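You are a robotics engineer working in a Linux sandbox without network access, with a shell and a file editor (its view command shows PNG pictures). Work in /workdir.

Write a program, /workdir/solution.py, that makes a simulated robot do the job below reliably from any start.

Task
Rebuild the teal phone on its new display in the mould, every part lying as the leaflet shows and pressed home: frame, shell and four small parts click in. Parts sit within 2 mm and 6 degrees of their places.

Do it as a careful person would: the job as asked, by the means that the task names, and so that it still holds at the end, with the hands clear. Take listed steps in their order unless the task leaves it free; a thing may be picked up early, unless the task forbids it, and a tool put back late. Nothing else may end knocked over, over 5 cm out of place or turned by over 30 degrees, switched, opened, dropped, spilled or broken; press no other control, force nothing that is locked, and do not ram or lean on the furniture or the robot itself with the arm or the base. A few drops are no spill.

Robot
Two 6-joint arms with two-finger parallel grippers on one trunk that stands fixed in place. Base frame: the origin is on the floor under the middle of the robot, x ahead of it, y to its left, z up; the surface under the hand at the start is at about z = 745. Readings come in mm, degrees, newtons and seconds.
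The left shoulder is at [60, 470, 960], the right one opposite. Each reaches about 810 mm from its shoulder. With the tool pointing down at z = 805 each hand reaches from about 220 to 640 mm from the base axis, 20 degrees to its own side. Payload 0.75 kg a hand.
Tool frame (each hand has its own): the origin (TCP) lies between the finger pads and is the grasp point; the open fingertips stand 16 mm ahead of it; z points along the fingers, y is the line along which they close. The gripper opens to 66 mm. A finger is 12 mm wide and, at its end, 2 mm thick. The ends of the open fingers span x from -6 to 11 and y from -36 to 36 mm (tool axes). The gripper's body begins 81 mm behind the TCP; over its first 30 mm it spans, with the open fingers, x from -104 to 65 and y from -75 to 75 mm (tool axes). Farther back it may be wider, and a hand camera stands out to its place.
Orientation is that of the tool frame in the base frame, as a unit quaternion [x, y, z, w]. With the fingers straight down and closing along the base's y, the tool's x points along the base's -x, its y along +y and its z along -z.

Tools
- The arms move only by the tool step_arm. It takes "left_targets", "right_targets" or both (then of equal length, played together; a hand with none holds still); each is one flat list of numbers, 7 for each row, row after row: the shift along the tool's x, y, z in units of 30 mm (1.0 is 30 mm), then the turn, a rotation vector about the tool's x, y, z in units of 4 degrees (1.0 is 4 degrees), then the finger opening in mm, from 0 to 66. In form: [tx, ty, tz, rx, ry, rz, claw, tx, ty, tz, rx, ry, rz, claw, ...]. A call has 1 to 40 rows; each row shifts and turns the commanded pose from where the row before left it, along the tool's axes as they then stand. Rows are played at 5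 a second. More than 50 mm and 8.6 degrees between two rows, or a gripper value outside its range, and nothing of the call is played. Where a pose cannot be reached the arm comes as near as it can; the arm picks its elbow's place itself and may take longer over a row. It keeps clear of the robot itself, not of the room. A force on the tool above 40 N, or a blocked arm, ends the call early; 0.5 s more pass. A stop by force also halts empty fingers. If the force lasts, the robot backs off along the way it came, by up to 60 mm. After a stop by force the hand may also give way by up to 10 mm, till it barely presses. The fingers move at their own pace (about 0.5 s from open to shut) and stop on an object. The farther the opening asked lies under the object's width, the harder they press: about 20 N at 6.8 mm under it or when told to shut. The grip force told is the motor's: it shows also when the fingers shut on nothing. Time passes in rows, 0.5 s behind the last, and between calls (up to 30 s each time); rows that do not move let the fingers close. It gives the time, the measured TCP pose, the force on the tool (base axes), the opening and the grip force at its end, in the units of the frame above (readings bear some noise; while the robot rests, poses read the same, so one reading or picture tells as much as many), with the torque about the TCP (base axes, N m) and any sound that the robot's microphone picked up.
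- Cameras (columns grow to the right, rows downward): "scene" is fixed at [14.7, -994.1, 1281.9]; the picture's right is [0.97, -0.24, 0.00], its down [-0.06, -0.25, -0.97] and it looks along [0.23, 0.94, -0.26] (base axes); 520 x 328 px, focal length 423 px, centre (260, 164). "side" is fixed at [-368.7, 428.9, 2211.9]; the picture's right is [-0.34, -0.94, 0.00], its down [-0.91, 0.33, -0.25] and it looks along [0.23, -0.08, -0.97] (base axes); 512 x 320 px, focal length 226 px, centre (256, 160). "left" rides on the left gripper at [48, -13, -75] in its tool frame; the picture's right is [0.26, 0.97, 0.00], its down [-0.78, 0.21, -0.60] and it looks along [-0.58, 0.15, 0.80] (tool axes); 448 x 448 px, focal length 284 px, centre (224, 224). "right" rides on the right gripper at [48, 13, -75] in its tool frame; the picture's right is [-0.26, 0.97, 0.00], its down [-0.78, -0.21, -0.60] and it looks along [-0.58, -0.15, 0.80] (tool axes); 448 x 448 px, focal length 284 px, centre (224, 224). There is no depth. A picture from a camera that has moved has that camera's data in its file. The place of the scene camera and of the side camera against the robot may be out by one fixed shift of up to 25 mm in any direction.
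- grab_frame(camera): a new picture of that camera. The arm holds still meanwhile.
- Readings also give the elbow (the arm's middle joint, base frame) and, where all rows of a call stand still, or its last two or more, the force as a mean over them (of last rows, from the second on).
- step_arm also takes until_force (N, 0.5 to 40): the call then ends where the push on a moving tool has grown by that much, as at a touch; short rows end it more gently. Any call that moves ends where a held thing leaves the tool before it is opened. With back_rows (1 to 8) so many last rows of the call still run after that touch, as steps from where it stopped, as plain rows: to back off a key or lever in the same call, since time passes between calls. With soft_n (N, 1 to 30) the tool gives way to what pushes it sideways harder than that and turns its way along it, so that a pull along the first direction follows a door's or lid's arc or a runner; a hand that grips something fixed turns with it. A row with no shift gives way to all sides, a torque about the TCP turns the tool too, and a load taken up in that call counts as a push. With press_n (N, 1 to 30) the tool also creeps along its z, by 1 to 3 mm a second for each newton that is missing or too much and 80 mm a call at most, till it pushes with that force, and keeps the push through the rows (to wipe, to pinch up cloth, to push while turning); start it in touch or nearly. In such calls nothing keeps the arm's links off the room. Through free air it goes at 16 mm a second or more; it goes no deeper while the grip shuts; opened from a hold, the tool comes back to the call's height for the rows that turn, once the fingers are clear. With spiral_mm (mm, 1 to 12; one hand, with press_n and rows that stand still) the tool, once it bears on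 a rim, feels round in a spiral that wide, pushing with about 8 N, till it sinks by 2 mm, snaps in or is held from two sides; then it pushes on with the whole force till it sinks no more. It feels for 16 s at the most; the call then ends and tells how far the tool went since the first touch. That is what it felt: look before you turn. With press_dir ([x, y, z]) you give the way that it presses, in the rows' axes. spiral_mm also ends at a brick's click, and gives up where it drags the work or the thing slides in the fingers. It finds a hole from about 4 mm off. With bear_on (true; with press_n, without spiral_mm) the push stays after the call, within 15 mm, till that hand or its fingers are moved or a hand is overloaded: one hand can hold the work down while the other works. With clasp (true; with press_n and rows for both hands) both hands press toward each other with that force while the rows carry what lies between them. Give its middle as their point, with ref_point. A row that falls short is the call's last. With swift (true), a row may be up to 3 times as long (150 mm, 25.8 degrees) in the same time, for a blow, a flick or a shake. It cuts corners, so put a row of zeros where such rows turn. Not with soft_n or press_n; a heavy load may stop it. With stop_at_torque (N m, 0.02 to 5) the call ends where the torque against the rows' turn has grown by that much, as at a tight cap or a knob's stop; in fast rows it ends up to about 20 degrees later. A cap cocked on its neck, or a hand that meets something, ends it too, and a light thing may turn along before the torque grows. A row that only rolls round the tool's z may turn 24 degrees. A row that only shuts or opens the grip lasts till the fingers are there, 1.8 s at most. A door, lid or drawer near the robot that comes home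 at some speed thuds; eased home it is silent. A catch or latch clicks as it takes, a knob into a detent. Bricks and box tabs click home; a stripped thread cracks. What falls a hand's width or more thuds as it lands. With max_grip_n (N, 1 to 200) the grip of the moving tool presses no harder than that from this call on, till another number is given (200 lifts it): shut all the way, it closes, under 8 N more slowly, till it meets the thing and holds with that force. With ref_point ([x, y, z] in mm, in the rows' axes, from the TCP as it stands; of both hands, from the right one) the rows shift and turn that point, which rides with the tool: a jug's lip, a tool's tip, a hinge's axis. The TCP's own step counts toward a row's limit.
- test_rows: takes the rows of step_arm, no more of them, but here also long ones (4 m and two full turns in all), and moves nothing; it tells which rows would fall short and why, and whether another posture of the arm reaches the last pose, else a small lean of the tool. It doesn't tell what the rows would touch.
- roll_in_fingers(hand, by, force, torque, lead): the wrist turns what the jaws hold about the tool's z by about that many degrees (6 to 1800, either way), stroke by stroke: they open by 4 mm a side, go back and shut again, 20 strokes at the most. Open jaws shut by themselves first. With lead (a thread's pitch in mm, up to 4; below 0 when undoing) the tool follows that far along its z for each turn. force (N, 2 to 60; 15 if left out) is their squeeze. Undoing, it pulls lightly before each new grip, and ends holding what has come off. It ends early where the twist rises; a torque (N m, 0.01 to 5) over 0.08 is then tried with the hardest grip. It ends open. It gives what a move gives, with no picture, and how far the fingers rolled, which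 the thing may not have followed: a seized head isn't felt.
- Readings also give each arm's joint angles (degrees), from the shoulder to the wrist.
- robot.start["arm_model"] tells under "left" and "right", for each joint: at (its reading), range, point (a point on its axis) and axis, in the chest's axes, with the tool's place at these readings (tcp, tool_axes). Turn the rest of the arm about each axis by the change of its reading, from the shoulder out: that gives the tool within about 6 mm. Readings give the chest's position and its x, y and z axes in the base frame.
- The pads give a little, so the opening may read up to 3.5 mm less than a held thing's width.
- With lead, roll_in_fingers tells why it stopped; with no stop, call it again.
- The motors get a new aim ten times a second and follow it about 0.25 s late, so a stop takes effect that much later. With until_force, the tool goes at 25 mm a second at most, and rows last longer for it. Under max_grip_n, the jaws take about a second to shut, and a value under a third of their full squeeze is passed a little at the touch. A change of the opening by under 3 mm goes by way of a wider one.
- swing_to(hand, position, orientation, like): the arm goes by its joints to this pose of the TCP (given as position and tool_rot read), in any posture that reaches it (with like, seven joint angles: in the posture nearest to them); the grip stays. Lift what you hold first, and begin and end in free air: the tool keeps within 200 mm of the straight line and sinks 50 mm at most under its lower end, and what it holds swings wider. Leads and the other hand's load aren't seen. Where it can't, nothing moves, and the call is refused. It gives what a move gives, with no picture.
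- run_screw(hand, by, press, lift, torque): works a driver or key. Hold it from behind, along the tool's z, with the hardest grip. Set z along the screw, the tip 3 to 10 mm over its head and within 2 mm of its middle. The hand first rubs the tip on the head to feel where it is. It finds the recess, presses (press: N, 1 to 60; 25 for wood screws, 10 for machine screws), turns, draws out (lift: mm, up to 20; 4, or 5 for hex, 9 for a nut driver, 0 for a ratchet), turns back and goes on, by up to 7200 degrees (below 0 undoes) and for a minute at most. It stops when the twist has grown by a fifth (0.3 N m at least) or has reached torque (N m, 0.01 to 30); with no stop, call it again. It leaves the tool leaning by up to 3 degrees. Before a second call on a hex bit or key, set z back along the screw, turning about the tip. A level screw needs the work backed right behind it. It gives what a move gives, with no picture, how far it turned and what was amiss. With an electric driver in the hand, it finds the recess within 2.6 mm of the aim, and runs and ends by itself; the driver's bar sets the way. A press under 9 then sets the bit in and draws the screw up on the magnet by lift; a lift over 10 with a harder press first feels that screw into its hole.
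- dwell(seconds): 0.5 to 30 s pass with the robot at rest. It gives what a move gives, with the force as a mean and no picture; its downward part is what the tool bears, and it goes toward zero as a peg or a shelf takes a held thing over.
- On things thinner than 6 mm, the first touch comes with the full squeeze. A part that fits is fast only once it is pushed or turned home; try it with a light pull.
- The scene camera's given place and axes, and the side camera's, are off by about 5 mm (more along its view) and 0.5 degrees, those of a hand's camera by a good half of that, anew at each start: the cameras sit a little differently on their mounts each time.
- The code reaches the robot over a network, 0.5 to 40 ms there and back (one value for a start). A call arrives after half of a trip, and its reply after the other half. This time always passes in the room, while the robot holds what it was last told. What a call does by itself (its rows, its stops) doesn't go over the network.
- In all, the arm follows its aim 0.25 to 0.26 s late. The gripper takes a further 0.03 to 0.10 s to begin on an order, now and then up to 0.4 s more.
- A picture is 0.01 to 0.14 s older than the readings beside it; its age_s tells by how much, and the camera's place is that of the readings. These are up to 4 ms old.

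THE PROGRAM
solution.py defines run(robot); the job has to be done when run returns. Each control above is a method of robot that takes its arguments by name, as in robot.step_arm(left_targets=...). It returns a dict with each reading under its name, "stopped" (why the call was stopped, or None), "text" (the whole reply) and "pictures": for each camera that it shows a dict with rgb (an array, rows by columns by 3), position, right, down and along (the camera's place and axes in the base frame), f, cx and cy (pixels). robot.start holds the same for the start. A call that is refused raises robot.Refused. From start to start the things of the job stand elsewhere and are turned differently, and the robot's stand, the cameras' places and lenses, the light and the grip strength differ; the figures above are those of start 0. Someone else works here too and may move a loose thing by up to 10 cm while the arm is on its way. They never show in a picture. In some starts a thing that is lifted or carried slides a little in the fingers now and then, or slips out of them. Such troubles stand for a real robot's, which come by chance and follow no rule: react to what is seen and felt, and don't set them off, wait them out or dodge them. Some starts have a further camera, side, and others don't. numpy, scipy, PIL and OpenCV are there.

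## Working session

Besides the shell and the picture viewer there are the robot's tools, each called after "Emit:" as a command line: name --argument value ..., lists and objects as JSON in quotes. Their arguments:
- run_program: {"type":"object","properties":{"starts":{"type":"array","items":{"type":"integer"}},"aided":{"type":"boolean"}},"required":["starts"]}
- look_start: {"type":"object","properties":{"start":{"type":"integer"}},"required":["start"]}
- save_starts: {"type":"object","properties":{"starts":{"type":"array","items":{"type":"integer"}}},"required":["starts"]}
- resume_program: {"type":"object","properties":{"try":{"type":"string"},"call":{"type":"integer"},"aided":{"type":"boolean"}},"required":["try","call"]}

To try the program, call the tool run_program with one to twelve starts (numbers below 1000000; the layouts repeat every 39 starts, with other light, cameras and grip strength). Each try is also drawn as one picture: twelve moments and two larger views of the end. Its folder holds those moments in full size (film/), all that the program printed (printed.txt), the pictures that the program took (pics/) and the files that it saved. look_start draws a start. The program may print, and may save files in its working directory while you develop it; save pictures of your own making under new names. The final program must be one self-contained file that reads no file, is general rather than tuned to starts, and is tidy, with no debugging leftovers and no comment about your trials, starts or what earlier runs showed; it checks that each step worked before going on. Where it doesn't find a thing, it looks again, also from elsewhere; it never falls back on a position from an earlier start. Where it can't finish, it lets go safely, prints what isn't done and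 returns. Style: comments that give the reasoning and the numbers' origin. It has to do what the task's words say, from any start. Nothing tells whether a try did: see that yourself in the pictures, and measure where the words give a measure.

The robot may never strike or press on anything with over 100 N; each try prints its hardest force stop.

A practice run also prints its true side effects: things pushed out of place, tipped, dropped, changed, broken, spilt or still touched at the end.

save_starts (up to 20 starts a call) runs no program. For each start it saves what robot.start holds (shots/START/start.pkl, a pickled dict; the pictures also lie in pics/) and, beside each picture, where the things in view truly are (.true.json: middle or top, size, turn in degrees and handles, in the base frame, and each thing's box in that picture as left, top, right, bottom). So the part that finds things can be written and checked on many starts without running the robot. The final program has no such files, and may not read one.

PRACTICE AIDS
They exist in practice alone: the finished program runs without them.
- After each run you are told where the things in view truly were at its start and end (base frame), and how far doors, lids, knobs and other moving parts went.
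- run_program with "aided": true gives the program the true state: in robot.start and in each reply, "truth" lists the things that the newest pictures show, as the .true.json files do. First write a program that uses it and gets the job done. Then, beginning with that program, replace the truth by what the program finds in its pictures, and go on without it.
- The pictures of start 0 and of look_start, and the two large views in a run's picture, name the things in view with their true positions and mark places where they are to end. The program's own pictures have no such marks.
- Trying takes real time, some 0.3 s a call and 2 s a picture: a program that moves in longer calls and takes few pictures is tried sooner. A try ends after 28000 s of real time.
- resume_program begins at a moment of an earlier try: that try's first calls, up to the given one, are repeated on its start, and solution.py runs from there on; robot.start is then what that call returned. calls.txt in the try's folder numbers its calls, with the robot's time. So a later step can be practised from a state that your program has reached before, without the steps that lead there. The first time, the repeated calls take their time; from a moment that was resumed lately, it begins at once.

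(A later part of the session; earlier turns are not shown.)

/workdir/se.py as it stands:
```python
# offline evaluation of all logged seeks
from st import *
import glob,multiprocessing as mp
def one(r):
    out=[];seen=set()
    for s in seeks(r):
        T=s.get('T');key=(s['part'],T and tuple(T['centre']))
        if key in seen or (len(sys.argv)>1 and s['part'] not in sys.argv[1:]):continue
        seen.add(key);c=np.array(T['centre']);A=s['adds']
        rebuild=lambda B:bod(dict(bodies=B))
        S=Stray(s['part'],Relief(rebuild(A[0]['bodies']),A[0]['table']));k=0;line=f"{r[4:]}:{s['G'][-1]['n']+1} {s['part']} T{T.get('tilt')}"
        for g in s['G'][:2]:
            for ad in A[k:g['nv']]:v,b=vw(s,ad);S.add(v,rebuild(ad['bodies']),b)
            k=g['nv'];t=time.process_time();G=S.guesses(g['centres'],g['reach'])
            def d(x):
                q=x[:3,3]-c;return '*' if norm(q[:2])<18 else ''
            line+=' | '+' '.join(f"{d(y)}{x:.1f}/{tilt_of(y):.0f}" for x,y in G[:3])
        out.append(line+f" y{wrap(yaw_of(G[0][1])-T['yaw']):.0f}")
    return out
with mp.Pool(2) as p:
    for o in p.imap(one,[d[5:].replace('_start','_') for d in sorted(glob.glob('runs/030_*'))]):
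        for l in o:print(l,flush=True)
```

```bash
cd /workdir; pgrep -af python; ls; wc -l src/*; cat mk.sh; cat t2.py; cat x8.py; cat x10.py
```

```text
__pycache__
al.py
an2.py
an3.py
an4.py
an5.py
an6.py
an7.py
an8.py
an9.py
arm0.py
avg.py
ba.py
ba1.pkl
ba1.py
carry.py
col.py
cr.py
dev.py
df.py
e1.py
e2.py
e3.py
e4.py
ed.py
fing.pkl
fing.py
fing2.py
geo.py
kin.py
lf.py
lg.sh
lm.py
mk.sh
mm.py
mont.py
o2.py
o3.py
od.py
ortho.py
ph.py
pics
plot.py
r18.npy
reg.pkl
reg.py
reg.txt
reg2.pkl
runs
se.out
se.py
sf.py
sh.py
shots
sl.py
solution.py
src
src_v1
src_v2
src_v3
st.py
st0.py
start0
t.py
t1.py
t2.py
t_cal.py
t_joint.py
t_search.py
tab.py
tj.py
tr.py
v
x1.py
x10.py
x2.py
x3.py
x4.py
x5.py
x6.py
x7.py
x8.py
x9.py
    66 src/a_base.py
   127 src/b_arm.py
    72 src/c_model.py
   106 src/d_things.py
   247 src/e_vision.py
   239 src/f_hand.py
   186 src/g_bench.py
   208 src/g_relief.py
   529 src/h_job.py
    15 src/i_run.py
   105 src/old_b_arm.txt
    73 src/z_dev.py
  1973 total
#!/bin/sh
cd /workdir; cat src/a_base.py src/b_arm.py src/c_model.py src/d_things.py src/e_vision.py src/f_hand.py src/g_relief.py src/g_bench.py "$@" > solution.py; python3 -m py_compile solution.py
from dev import *
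def log(*a):print(*a)
exec(open('src/h_job.py').read())
class R:
    start={'chest position':[0,0,959.9]}
def hand(side):
    h=Hand.__new__(Hand);h.mirror=1 if side=='right' else -1;h.shoulder=np.array([60,-470*h.mirror,959.9]);h.place=dict(WORK);return h
J=Job.__new__(Job);J.bench=Bench();h=hand('right')
J.bench.parts['mould']=dict(display=flat(z=23),frame=flat(z=25))
for part,p in(('vib',flat(340,-114,745)),('speaker',flat(303,-122,758.6,30)),('glass',flat(375,-11,745)),('ear',flat(400,-240,749.25,50)),('shield',flat(290,-170,745,10))):
    rel=J.bench.relief(h,part);H=half_size(part)
    for name,R_ in(('down',pose((0,0,2*H[2]),turn((180,0,0)))),('side',pose((0,0,H[1]),turn((90,0,0))))):
        block,place=as_block(part,p@R_);J.bench.blocks[part]=block;step=[s for s in STEPS if s.part==part][0]
        t=time.process_time();q=J.choose_turn(h,block,place,rel,3);grasp=J.choose_grasp(h,step,place,rel)
        cl=(spot for spot in rel.clearings(part, place, 12) if h.spare(gripping(spot, 0)) > 15)
        g=next((goal for spot in islice(cl, 0, None, 5) for yaw in sorted(range(-180, 180, 30), key=abs) for goal in [spot @ flat(yaw=yaw)] if J.choose_turn(h, block, goal, rel, 10) and h.spare(goal @ grasp.tool) > 25),None)
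        gr,re=J.choose_turn(h,block,g,rel,3)
        print(part,name,place[:3,3],bool(q),'->',g[:3,3],round(yaw_of(g)),round(time.process_time()-t,1),h.joints(g@gr.tool).round(),h.joints(g@re).round(),gr.width)
def run(robot):
  try:
    J=Job(robot);J.prepare()
    for step in STEPS:J.fit(step)
    J.tidy();log('FINISHED',J.clicks())
  except (Trouble,Stuck) as e:log('STUCK',repr(e))
  finally:dump()
def run(robot):
  try:
    seed=int(abs(robot.start['left_position'][0])*10+abs(robot.start['right_position'][1])*10);DROP['rng']=np.random.default_rng(seed)
    DROP['p']=0.6*(seed%2);log('MODE',DROP['p'])
    J=Job(robot);J.prepare()
    for step in STEPS:
        try:J.fit(step)
        except Stuck as e:
            log('STUCK',repr(e))
            if step.part in('display','frame','main','shell'):return
            for h in(J.left,J.right):
                if h.part:h.part=None;h.fingers(66)
            for p in J.bench.parts.values():p.pop(step.part,None)
    J.tidy();log('FINISHED',J.clicks())
  except (Trouble,Stuck) as e:log('STUCK',repr(e))
  except Exception:
    import traceback;log('CRASH',traceback.format_exc())
  finally:dump()
```

```bash
cd /workdir; cat se.out | tail -30; pkill -f se.py; cat src/a_base.py src/b_arm.py src/c_model.py src/d_things.py
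```

```text
0:128 display T0 | *29.3/0 | *34.3/0 y-0
0:258 frame T0 | *24.3/0 | *30.7/0 y-1
0:294 frame T0 | *10.2/0 | *16.8/0 y-0
0:428 vib T0 | *26.4/0 *20.6/180 *12.1/70 | *31.7/0 *20.6/180 *9.7/90 y126
0:477 vib T90 | *3.6/90 *2.9/180 *2.7/90 | *4.0/180 *3.5/90 *2.5/90 y55
0:551 selfie T2 | *5.8/10 *3.9/90 *3.3/90 | *8.2/7 *5.0/91 *4.6/89 y88
0:600 ear T0 | *24.7/1 *15.2/179 *8.5/73 | *29.3/1 *13.0/180 *6.7/90 y1
0:990 charge T0 | *6.4/0 *1.4/173 0.7/173 | *9.4/0 *1.6/169 *0.9/158 y0
0:1053 speaker T8 | *12.9/0 *12.4/180 *7.0/71 | *15.9/0 *12.6/180 *5.1/90 y-179
0:1309 shell T6 | *9.8/0 | *18.0/0 y1
12:200 frame T0 | *15.9/1 0.4/0 | *19.6/0 y0
12:472 ear T0 | *24.2/0 *15.7/180 *9.7/79 | *30.2/2 *15.7/177 *8.9/80 y0
12:883 charge T0 | *6.4/0 0.6/172 *0.2/169 | *10.6/1 *0.9/157 0.8/172 y0
12:1299 glass T0 | *21.4/0 *17.4/180 *14.5/62 | *22.2/0 *16.1/180 *6.9/90 y64
2:783 charge T0 | *5.7/0 *0.5/170 -0.0/177 | *9.7/0 *0.9/173 0.7/158 y1
26:931 batt T19 | *28.7/19 1.3/0 -0.9/0 | *36.4/19 y1
3:206 frame T0 | *35.3/0 | *41.9/0 y-1
3:249 frame T0 | *21.7/0 | *28.4/0 y-0
3:361 vib T180 | *22.4/180 *19.3/0 *14.0/118 | *27.7/179 *20.6/0 *18.2/116 y161
3:734 cam T0 | *29.9/0 *20.1/180 *16.2/63 | *34.5/0 *16.9/180 *12.9/90 y92
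3:772 cam T0 | *18.8/0 *9.2/180 *6.8/90 | *23.5/0 *7.7/90 *7.5/180 y88
3:897 charge T0 | *6.1/0 0.5/170 *0.2/170 | *10.2/0 0.9/169 0.8/155 y-1
3:956 speaker T180 | *21.7/180 *19.9/0 *12.0/67 | *27.9/180 *23.3/0 *13.8/109 y-176
3:1029 jack T0 | *5.4/0 *4.8/180 *2.8/90 | *7.1/0 *6.0/179 *4.2/90 y-1
3:1092 batt T0 | *28.0/0 2.2/0 -2.0/0 | *35.8/0 y-0
3:1209 shell T0 | *30.7/0 | *38.4/0 y-0
3:1253 shell T20 | *15.2/22 | *21.1/23 y-1
import copy
from collections import namedtuple
from contextlib import suppress
from itertools import islice

import cv2
import numpy as np
from scipy.sparse import coo_matrix, csgraph
from scipy.spatial.transform import Rotation

# ---------------------------------------------------------------- poses (4x4 matrices, mm and degrees)


def turn(vector):
    return Rotation.from_rotvec(vector, degrees=True).as_matrix()


def turn_of(matrix):
    return Rotation.from_matrix(matrix[:3, :3]).as_rotvec(degrees=True)


def pose(position=(0, 0, 0), axes=np.eye(3)):
    out = np.eye(4)
    out[:3, :3], out[:3, 3] = axes, position
    return out


def flat(x=0, y=0, z=0, yaw=0):
    return pose((x, y, z), turn((0, 0, yaw)))


def inv(p):
    return pose(-p[:3, :3].T @ p[:3, 3], p[:3, :3].T)


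def carry(p, points):
    return np.asarray(points, float) @ p[:3, :3].T + p[:3, 3]


def twist(p):
    """A small pose as six numbers: shift and rotation vector."""
    return np.r_[p[:3, 3], turn_of(p)]


def untwist(six):
    return pose(six[:3], turn(six[3:]))


def yaw_of(p):
    return np.degrees(np.arctan2(p[1, 0], p[0, 0]))


def tilt_of(p):
    return np.degrees(np.arccos(np.clip(p[2, 2], -1, 1)))


def level(place):
    return flat(*place[:3, 3], yaw_of(place))


def wrap(angle, period=360):
    return (angle + period / 2) % period - period / 2


norm = np.linalg.norm

# ---------------------------------------------------------------- the arms

# Link lengths and joint ranges as robot.start['arm_model'] gives them; all joints are counted as on the right arm.
UPPER_ARM, FOREARM, HAND = np.array([59.55, 0, 300]), 300, 199.7
LOWEST, HIGHEST = np.array([-175, -104, 2, -175, -105, -175]), np.array([175, 70, 178, 175, 126, 175])
STIFFNESS = np.array([1.5, 4.6, 3.9, 0.3, 0.8, 0.2])  # N m for each degree that a joint trails its command
STICTION = np.array([0.13, 0.87, 0.3, 0.1, 0.15, 0.15])  # degrees that its command must lead before a joint turns
DOWN = turn((0, 180, 0))


class Trouble(Exception):
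    """A step can't be finished as planned."""


class Astray(Trouble):
    """The part in work has slipped or isn't where it was; the argument is its last known pose."""


class Stuck(Exception):
    """A step can't be finished at all."""


class Arm:
    """One arm as its readings tell it, and the pose it was last commanded to."""

    def __init__(self, robot, side):
        self.robot, self.side = robot, side
        self.mirror = 1 if side == 'right' else -1
        self.shoulder = np.array(robot.start['chest position']) + (60, -470 * self.mirror, 0)
        self.grip, self.clicks = 66, 0  # clicks: clips heard taking, less those heard letting go
        self.part = self.held = self.span = None  # the part in the fingers, its pose in the tool, and the opening then
        self.note(robot.start)
        self.command = self.pose

    def note(self, reply):
        name = self.side + '_'
        self.pose = pose(reply[name + 'position'], Rotation.from_quat(reply[name + 'tool_rot']).as_matrix())
        self.force, self.opening = np.array(reply[name + 'contact_force']), reply[name + 'opening']
        self.listen(reply)

    def listen(self, reply):
        heard = ' '.join(line for line in reply['text'].split('\n') if line.startswith('heard'))
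        self.clicks += heard.count('snap') - heard.count('pop')

    def order(self, control, **arguments):
        """Make a move, take in the reply, and raise what went wrong."""
        try:
            reply = control(**arguments)
        except self.robot.Refused as refusal:
            self.command = self.pose
            raise Trouble(str(refusal)) from None
        self.note(reply)
        stopped = reply.get('stopped') or ''
        if stopped:
            self.command = self.pose
        if self.part and ('left the tool' in stopped or self.opening < self.span - 2.5):
            self.part = None
            raise Astray(self.pose @ self.held)
        if stopped and 'left the tool' not in stopped:
            raise Trouble(stopped)

    def forward(self, joints):
        """The tool's pose at these joint angles."""
        upper = pose(self.shoulder, turn((0, 0, joints[0])) @ turn((0, joints[1], 0)))
        wrist = pose((0, 0, FOREARM), Rotation.from_euler('ZYZ', joints[3:], degrees=True).as_matrix())
        return upper @ pose(UPPER_ARM, turn((0, joints[2], 0))) @ wrist @ flat(z=HAND)

    def gearing(self, joints, point):
        """How the tool shifts at this point, and turns, for a degree of each joint."""
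        back = inv(self.forward(joints)) @ pose(point)
        return np.array([twist(pose(-point) @ self.forward(joints + k) @ back) * 100 for k in np.eye(6) / 100]).T

    def joints(self, tool):
        """Joint angles for a tool pose, elbow up."""
        wrist = tool[:3, 3] - HAND * tool[:3, 2] - self.shoulder
        upper, crank = norm(UPPER_ARM), np.arctan2(UPPER_ARM[0], UPPER_ARM[2])
        cosine = (wrist @ wrist - upper ** 2 - FOREARM ** 2) / (2 * upper * FOREARM)
        if cosine > 1:
            raise Trouble('out of reach')
        bend = np.arccos(cosine)
        rise = np.arctan2(norm(wrist[:2]), wrist[2]) - np.arctan2(FOREARM * np.sin(bend), upper + FOREARM * cosine)
        waist, shoulder, elbow = np.degrees([np.arctan2(wrist[1], wrist[0]), rise - crank, bend + crank])
        forearm = turn((0, 0, waist)) @ turn((0, shoulder + elbow, 0))
        return np.r_[waist, shoulder, elbow, Rotation.from_matrix(forearm.T @ tool[:3, :3]).as_euler('ZYZ', degrees=True)]

    def weightless(self, joints):
        """The command that holds the joints at these angles with no help from their friction."""
        upper, fore, hand = np.sin(np.radians([joints[1] + 11, joints[1] + joints[2], joints[1] + joints[2] + joints[4]]))
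        return joints - (0, 1.6 * upper, 0.42 * fore, 0, 0.3 * hand, 0)  # degrees that each link sags when level

    def spare(self, tool):
        """How far (mm) the wrist stays within the arm's stretch; small too where a joint nears its end."""
        stretch = norm(UPPER_ARM) + FOREARM - norm(tool[:3, 3] - HAND * tool[:3, 2] - self.shoulder)
        if stretch <= 0:
            return stretch
        joints = self.joints(tool)
        return min(stretch, 4 * min((joints - LOWEST).min(), (HIGHEST - joints).min(), joints[4] - 8))

    def outward(self, point):
        """The level direction from the shoulder to a point."""
        way = (point - self.shoulder) * (1, 1, 0)
        return way / norm(way)

    def play(self, poses, **options):
        """Command these poses, a row each."""
        rows = []
        for step in poses:
            rows += [*twist(inv(self.command) @ step) / (30, 30, 30, 4, 4, 4), self.grip]
            self.command = step
        for k in range(0, len(rows), 7 * 40):
            self.order(self.robot.step_arm, **{self.side + '_targets': [float(x) for x in rows[k:k + 7 * 40]]}, **options)

    def line(self, goal, pace=45):
        """Rows along a straight line from the present command, at most pace mm and 7 degrees each."""
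        start = self.command
        roll = self.joints(goal)[5] - self.joints(start)[5]  # the way round that keeps the last joint in its range
        shift, tilt = goal[:3, 3] - start[:3, 3], turn_of(goal @ flat(yaw=-roll) @ inv(start))
        count = int(np.ceil(max(norm(shift) / pace, (norm(tilt) + abs(roll)) / 7.5, 1)))
        return [pose(start[:3, 3] + shift * k, turn(tilt * k) @ start[:3, :3] @ turn((0, 0, roll * k)))
                for k in np.arange(1, count + 1) / count]

    def swing(self, goal):
        """Go to a pose by the joints. This hits their angles several times more exactly than rows do."""
        like = np.insert(self.joints(goal) * (self.mirror, 1, 1, self.mirror, 1, self.mirror), 2, 0)
        self.command = goal
        self.order(self.robot.swing_to, hand=self.side, position=goal[:3, 3].tolist(), like=like.tolist(),
                   orientation=Rotation.from_matrix(goal[:3, :3]).as_quat().tolist())
# ---------------------------------------------------------------- shapes


def outline(x, y, length, width, radius, spacing=None):
    """Points round a rounded rectangle, anticlockwise, with their outward normals.

    Without spacing these are the polygon's corners; with it, evenly spread samples of its edge."""
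    radius = min(radius, length / 2, width / 2)
    half = np.array([length / 2 - radius, width / 2 - radius])
    corners = half * np.array([[1, 1], [-1, 1], [-1, -1], [1, -1], [1, 1]])
    points, normals = [], []
    for k in range(4):
        if spacing:
            arc = round(radius * np.pi / 2 / spacing + 0.2)
            side = round(norm(corners[k + 1] - corners[k]) / spacing)
            angles = k + (np.arange(arc) + 0.5) / max(arc, 1)
            steps = (np.arange(side) + 1) / (side + 1)
        else:
            angles, steps = k + np.linspace(0, 1, 6 if radius else 1), []
        for angle, step in [(a, 0) for a in angles] + [(k + 1, s) for s in steps]:
            normal = np.array([np.cos(angle * np.pi / 2), np.sin(angle * np.pi / 2)])
            points.append(corners[k] + step * (corners[k + 1] - corners[k]) + radius * normal)
            normals.append(normal)
    return np.reshape(points, (-1, 2)) + (x, y), np.reshape(normals, (-1, 2))


def lifted(points, z):
    return np.c_[points, np.full(len(points), float(z))]


def lattice(length, width, spacing):
    """Points spread evenly over a rectangle round the origin."""
    x, y = ((np.arange(n) + 0.5) / n * side - side / 2 for side in (length, width) for n in [max(1, round(side / spacing))])
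    return np.stack(np.meshgrid(x, y, indexing='ij'), -1).reshape(-1, 2)


class Slab:
    """An upright block with a rounded-rectangle plan; with wall it is a rim round a pocket.

    edges names the edges that are crisp enough to measure on: t(op), f(oot), i(nner top), j (inner foot)."""

    def __init__(self, x, y, length, width, radius, z0, z1, top, side=None, wall=0, edges='t'):
        self.plan, self.z0, self.z1, self.wall, self.edges = (x, y, length, width, radius), z0, z1, wall, edges
        self.top, self.side = top, side or tuple(0.55 * c for c in top)
        inner = (x, y, length - 2 * wall, width - 2 * wall, max(radius - wall, 0.01 * radius))
        outer = outline(*self.plan)[0]
        self.corners, self.radius = np.r_[lifted(outer, z0), lifted(outer, z1)], np.hypot(length, width) / 2
        self.lids, self.flanks = [lifted(outer, z1)], []
        rings = [outer]
        if wall:
            hole = outline(*inner)[0]
            rings.append(hole[::-1])
            self.lids = [lifted([outer[k - 1], outer[k], hole[k], hole[k - 1]], z1) for k in range(len(outer))]
        if z1 > z0:
            self.flanks = [np.r_[lifted([r[k - 1], r[k]], z0), lifted([r[k], r[k - 1]], z1)]
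                           for r in rings for k in range(len(r))]
        spacing = np.clip((length + width) / 30, 1.2, 3)
        samples = [np.zeros((0, 7))]
        for kind in edges:
            points, normals = outline(*(inner if kind in 'ij' else self.plan), spacing)
            normals = -normals if kind in 'ij' else normals
            foot = kind in 'fj'
            samples.append(np.c_[lifted(points, z0 if foot else z1), lifted(normals, 0), np.full(len(points), foot)])
        self.samples = np.concatenate(samples)

    def covers(self, points):
        x, y, length, width, radius = self.plan
        beyond = np.abs(points - (x, y)) - (length / 2 - radius, width / 2 - radius)
        distance = norm(np.maximum(beyond, 0), axis=-1) + np.minimum(beyond.max(-1), 0) - radius
        return (distance <= 0) & (distance > -(self.wall or np.inf))


GREEN, BLUE, BEIGE = (74, 115, 71), (90, 120, 145), (160, 154, 138)
METAL, GREY, DARK, BLACK = (170, 172, 170), (130, 132, 132), (54, 55, 55), (25, 25, 25)
RED, ORANGE, YELLOW, GOLD, TEAL = (132, 48, 43), (168, 105, 56), (192, 155, 48), (165, 138, 68), (44, 98, 104)
BOARD, NAVY, PALE, IVORY = (51, 90, 60), (50, 62, 102), (170, 173, 172), (185, 184, 167)


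def mark(x, y, length, width, z, colour, radius=0, edges='t'):
    return Slab(x, y, length, width, radius, z, z, colour, edges=edges)


def disc(x, y, diameter, z, colour, edges='t'):
    return mark(x, y, diameter, diameter, z, colour, diameter / 2, edges)


SHAPES = dict(
    display=[Slab(0, 0, 128.2, 59, 7.1, 0, 1.3, BLACK, BLACK, edges='f'), mark(0, 0, 125.9, 56.4, 1.3, METAL, 5.7),
             mark(6, -4, 72.4, 8, 1.3, ORANGE), mark(51.3, 1, 18.2, 38.2, 1.3, (215, 140, 95)),
             mark(-33.2, -4, 6, 10.2, 1.3, YELLOW), mark(51.7, 10.1, 9, 12.1, 1.3, (70, 120, 170))],
    frame=[Slab(0, 0, 128.1, 59, 7, 0, 0.9, BLACK, BLACK), mark(0, 0, 120.1, 52.3, 0.9, GREY, 1),
           mark(8.2, 0, 55.6, 52, 0.9, PALE, edges=''), mark(48.2, 0, 24.8, 52.4, 0.9, DARK),
           mark(-34.85, -9.1, 12, 13.1, 0.9, ORANGE), mark(-33.6, 18.35, 4.75, 5.15, 0.9, (160, 142, 40)),
           mark(8.5, 10.45, 36.2, 5.3, 0.9, (200, 204, 208)), mark(8.5, -10.45, 36.2, 5.3, 0.9, (200, 204, 208)),
           Slab(0, 0, 125.2, 55.85, 4.8, 0.9, 1.95, BLACK, BLACK, wall=1.7, edges='i')],
    shell=[Slab(0, 0, 127.9, 59, 7.1, 0, 6, TEAL, edges='tf'), disc(-39.5, 0.1, 4.1, 6, IVORY),
           disc(-39.5, 14, 13.7, 7.15, DARK)],
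    vib=[Slab(0, 0, 8.3, 8.3, 4.15, 0, 3.3, METAL), disc(0, 0, 6.2, 3.7, (49, 85, 145))],
    ear=[Slab(0, 0, 6.6, 13.5, 0, 0, 2.85, METAL), mark(0, 0, 4, 10.9, 3.4, RED)],
    selfie=[Slab(0, 0, 8.1, 8.1, 0, 0, 2.85, (45, 45, 45)), disc(0, 0, 3, 4.6, (30, 36, 56))],
    jack=[Slab(0, 0, 13.5, 6.45, 0, 0, 4, IVORY, (150, 150, 135)), mark(5.55, 0, 2.35, 5.9, 4, DARK)],
    cam=[Slab(0, 0, 11, 11, 0, 0, 2.85, GOLD), Slab(0, 0, 8.15, 8.15, 4.075, 2.85, 4, (50, 50, 52), BLACK)],
    shield=[Slab(0, 0, 17.3, 25.2, 0, 0, 2, METAL), mark(0, 0, 11.95, 19.95, 2.35, ORANGE)],
    speaker=[Slab(0, 0, 18.9, 13, 0, 0, 4.2, (45, 45, 45)), mark(0, 0, 13, 9, 4.2, METAL)],
    glass=[Slab(0, 0, 12, 12, 6, 0, 2.45, METAL), disc(0, 0, 10.6, 2.6, BLACK)],
    main=[Slab(0, 0, 27.8, 50.1, 0, 0, 1, BOARD, edges='tf'),
          disc(9.95, 21.05, 5.3, 1, (205, 180, 110)), disc(9.95, -21.05, 5.3, 1, (205, 180, 110)),
          disc(9.95, 21.05, 2.4, 1, DARK, ''), disc(9.95, -21.05, 2.4, 1, DARK, ''),
          Slab(-5.1, 14.05, 14.1, 14.1, 0, 1, 1.3, (140, 145, 120), wall=1.4, edges='ti'),
          Slab(10.2, 0, 3.2, 11.8, 0, 1, 2.4, DARK), Slab(-3, -9, 14.4, 22.25, 0, 1, 2.25, METAL),
          mark(-3.1, -3.5, 12.1, 9, 2.4, DARK), mark(-3.1, -14.2, 12.1, 9.45, 2.4, DARK)],
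    charge=[Slab(0, 0, 19.9, 21.9, 0, 0, 0.8, NAVY, edges='tf'),
            disc(-6, 7.1, 5.6, 0.8, (190, 165, 105)), disc(-6, -6.9, 5.6, 0.8, (190, 165, 105)),
            disc(-6, 7.1, 2.6, 0.8, DARK, ''), disc(-6, -6.9, 2.6, 0.8, DARK, ''),
            Slab(0.2, 6.6, 3.4, 3.1, 0, 0.8, 1.7, GOLD), Slab(6.35, -2.1, 6.7, 8.2, 0, 0.8, 3.35, METAL)],
    batt=[Slab(0, 0, 52.9, 43.2, 0, 0, 4.55, (50, 50, 50)), mark(-22.5, 0, 7.3, 41.5, 4.55, YELLOW)],
    modules=[Slab(0, 0, 206, 204, 6, 0, 4.25, BLUE, edges='tf')],
    panels=[Slab(0, 0, 150, 262, 6, 0, 4.05, BEIGE, edges='tf')],
    mould=[Slab(0, 0, 176, 106, 6, 0, 13.6, METAL, (60, 85, 55)), Slab(0, 0, 116.2, 44.1, 0, 13.6, 22, RED, (35, 18, 15))],
)

# Where the parts wait on their rests (the rests' own axes); all lie on pedestals whose tops are 13 mm up.
WAITING = dict(
    panels=dict(display=(0, -90), frame=(0, 0), shell=(0, 90)),
    modules=dict(vib=(-78, -78), ear=(-32, -78), selfie=(14, -78), jack=(66, -78), cam=(-78, -22), shield=(-26, -22),
                 speaker=(28, -22), glass=(80, -22), main=(-72, 56), charge=(-16, 56), batt=(58, 56)),
    mould={})
STATIONS = list(WAITING)
PEDESTAL, TABLE = 13, 745
MAT = np.array([(215, -430), (660, 620)])  # the free table: from its near edge to the leaflet, and to the next bench

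# Pedestals and posts are not measured on: they only hide things and stand in the way.
SHAPES['modules'] += [Slab(*at, *((18.5, 16.5) if part == 'shield' else np.multiply(SHAPES[part][0].plan[2:4], 0.8)),
                           0, 4.2, PEDESTAL, BLUE, edges='') for part, at in WAITING['modules'].items()]
SHAPES['panels'] += [Slab(x, y, 8, 44, 0, 4.05, PEDESTAL, BEIGE, edges='')
                     for _, y in WAITING['panels'].values() for x in (-46, 46)]
SHAPES['posts'] = [Slab(x * i, y * j, *size, 0, 13.6, 27.5, GREY, edges='')
                   for x, y, *size in ((50, 33, 12, 6), (67.4, 16, 6, 12)) for i in (-1, 1) for j in (-1, 1)]


# Turns after which a part looks the same again.
REPEATS = dict(vib=1, glass=1, selfie=90, cam=90, ear=180, shield=180, speaker=180)


def corners(part, place):
    return carry(place, np.concatenate([slab.corners for slab in SHAPES[part]]))


def radius(thing):
    return SHAPES[thing][0].radius



def half_size(part):
    """Half the sides of the box round a part."""
    return np.r_[SHAPES[part][0].plan[2:4], max(slab.z1 for slab in SHAPES[part])] / 2


def on_mat(points, margin=0):
    return np.all((points[..., :2] > MAT[0] + margin) & (points[..., :2] < MAT[1] - margin), -1)


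# A part that doesn't lie face up, as a plain block. On its side, its face looks along the block's x.
Block = namedtuple('Block', 'slab on_side')


def as_block(part, place):
    """The block for a part that lies so, and the block's upright pose."""
    body, half, face = SHAPES[part][0], half_size(part), place[:3, 2]
    middle, on_side = carry(place, half * (0, 0, 1)), face[2] > -0.7
    if on_side:
        k = np.abs(place[2, :2]).argmax()
        up = (0, 0, 1) - face[2] * face if body.plan[4] else place[:3, k] * place[2, k]  # a disc stands any way round
        axes, half = np.c_[face, np.cross(up, face) / norm(up), up / norm(up)], half[[2, 1 - k, k]]
    else:
        axes = place[:3, :3] * (1, -1, -1)
    slab = Slab(0, 0, *2 * half[:2], 0 if on_side else body.plan[4], 0, 2 * half[2], body.top)
    return Block(slab, on_side), pose(middle, axes) @ flat(z=-half[2])
```

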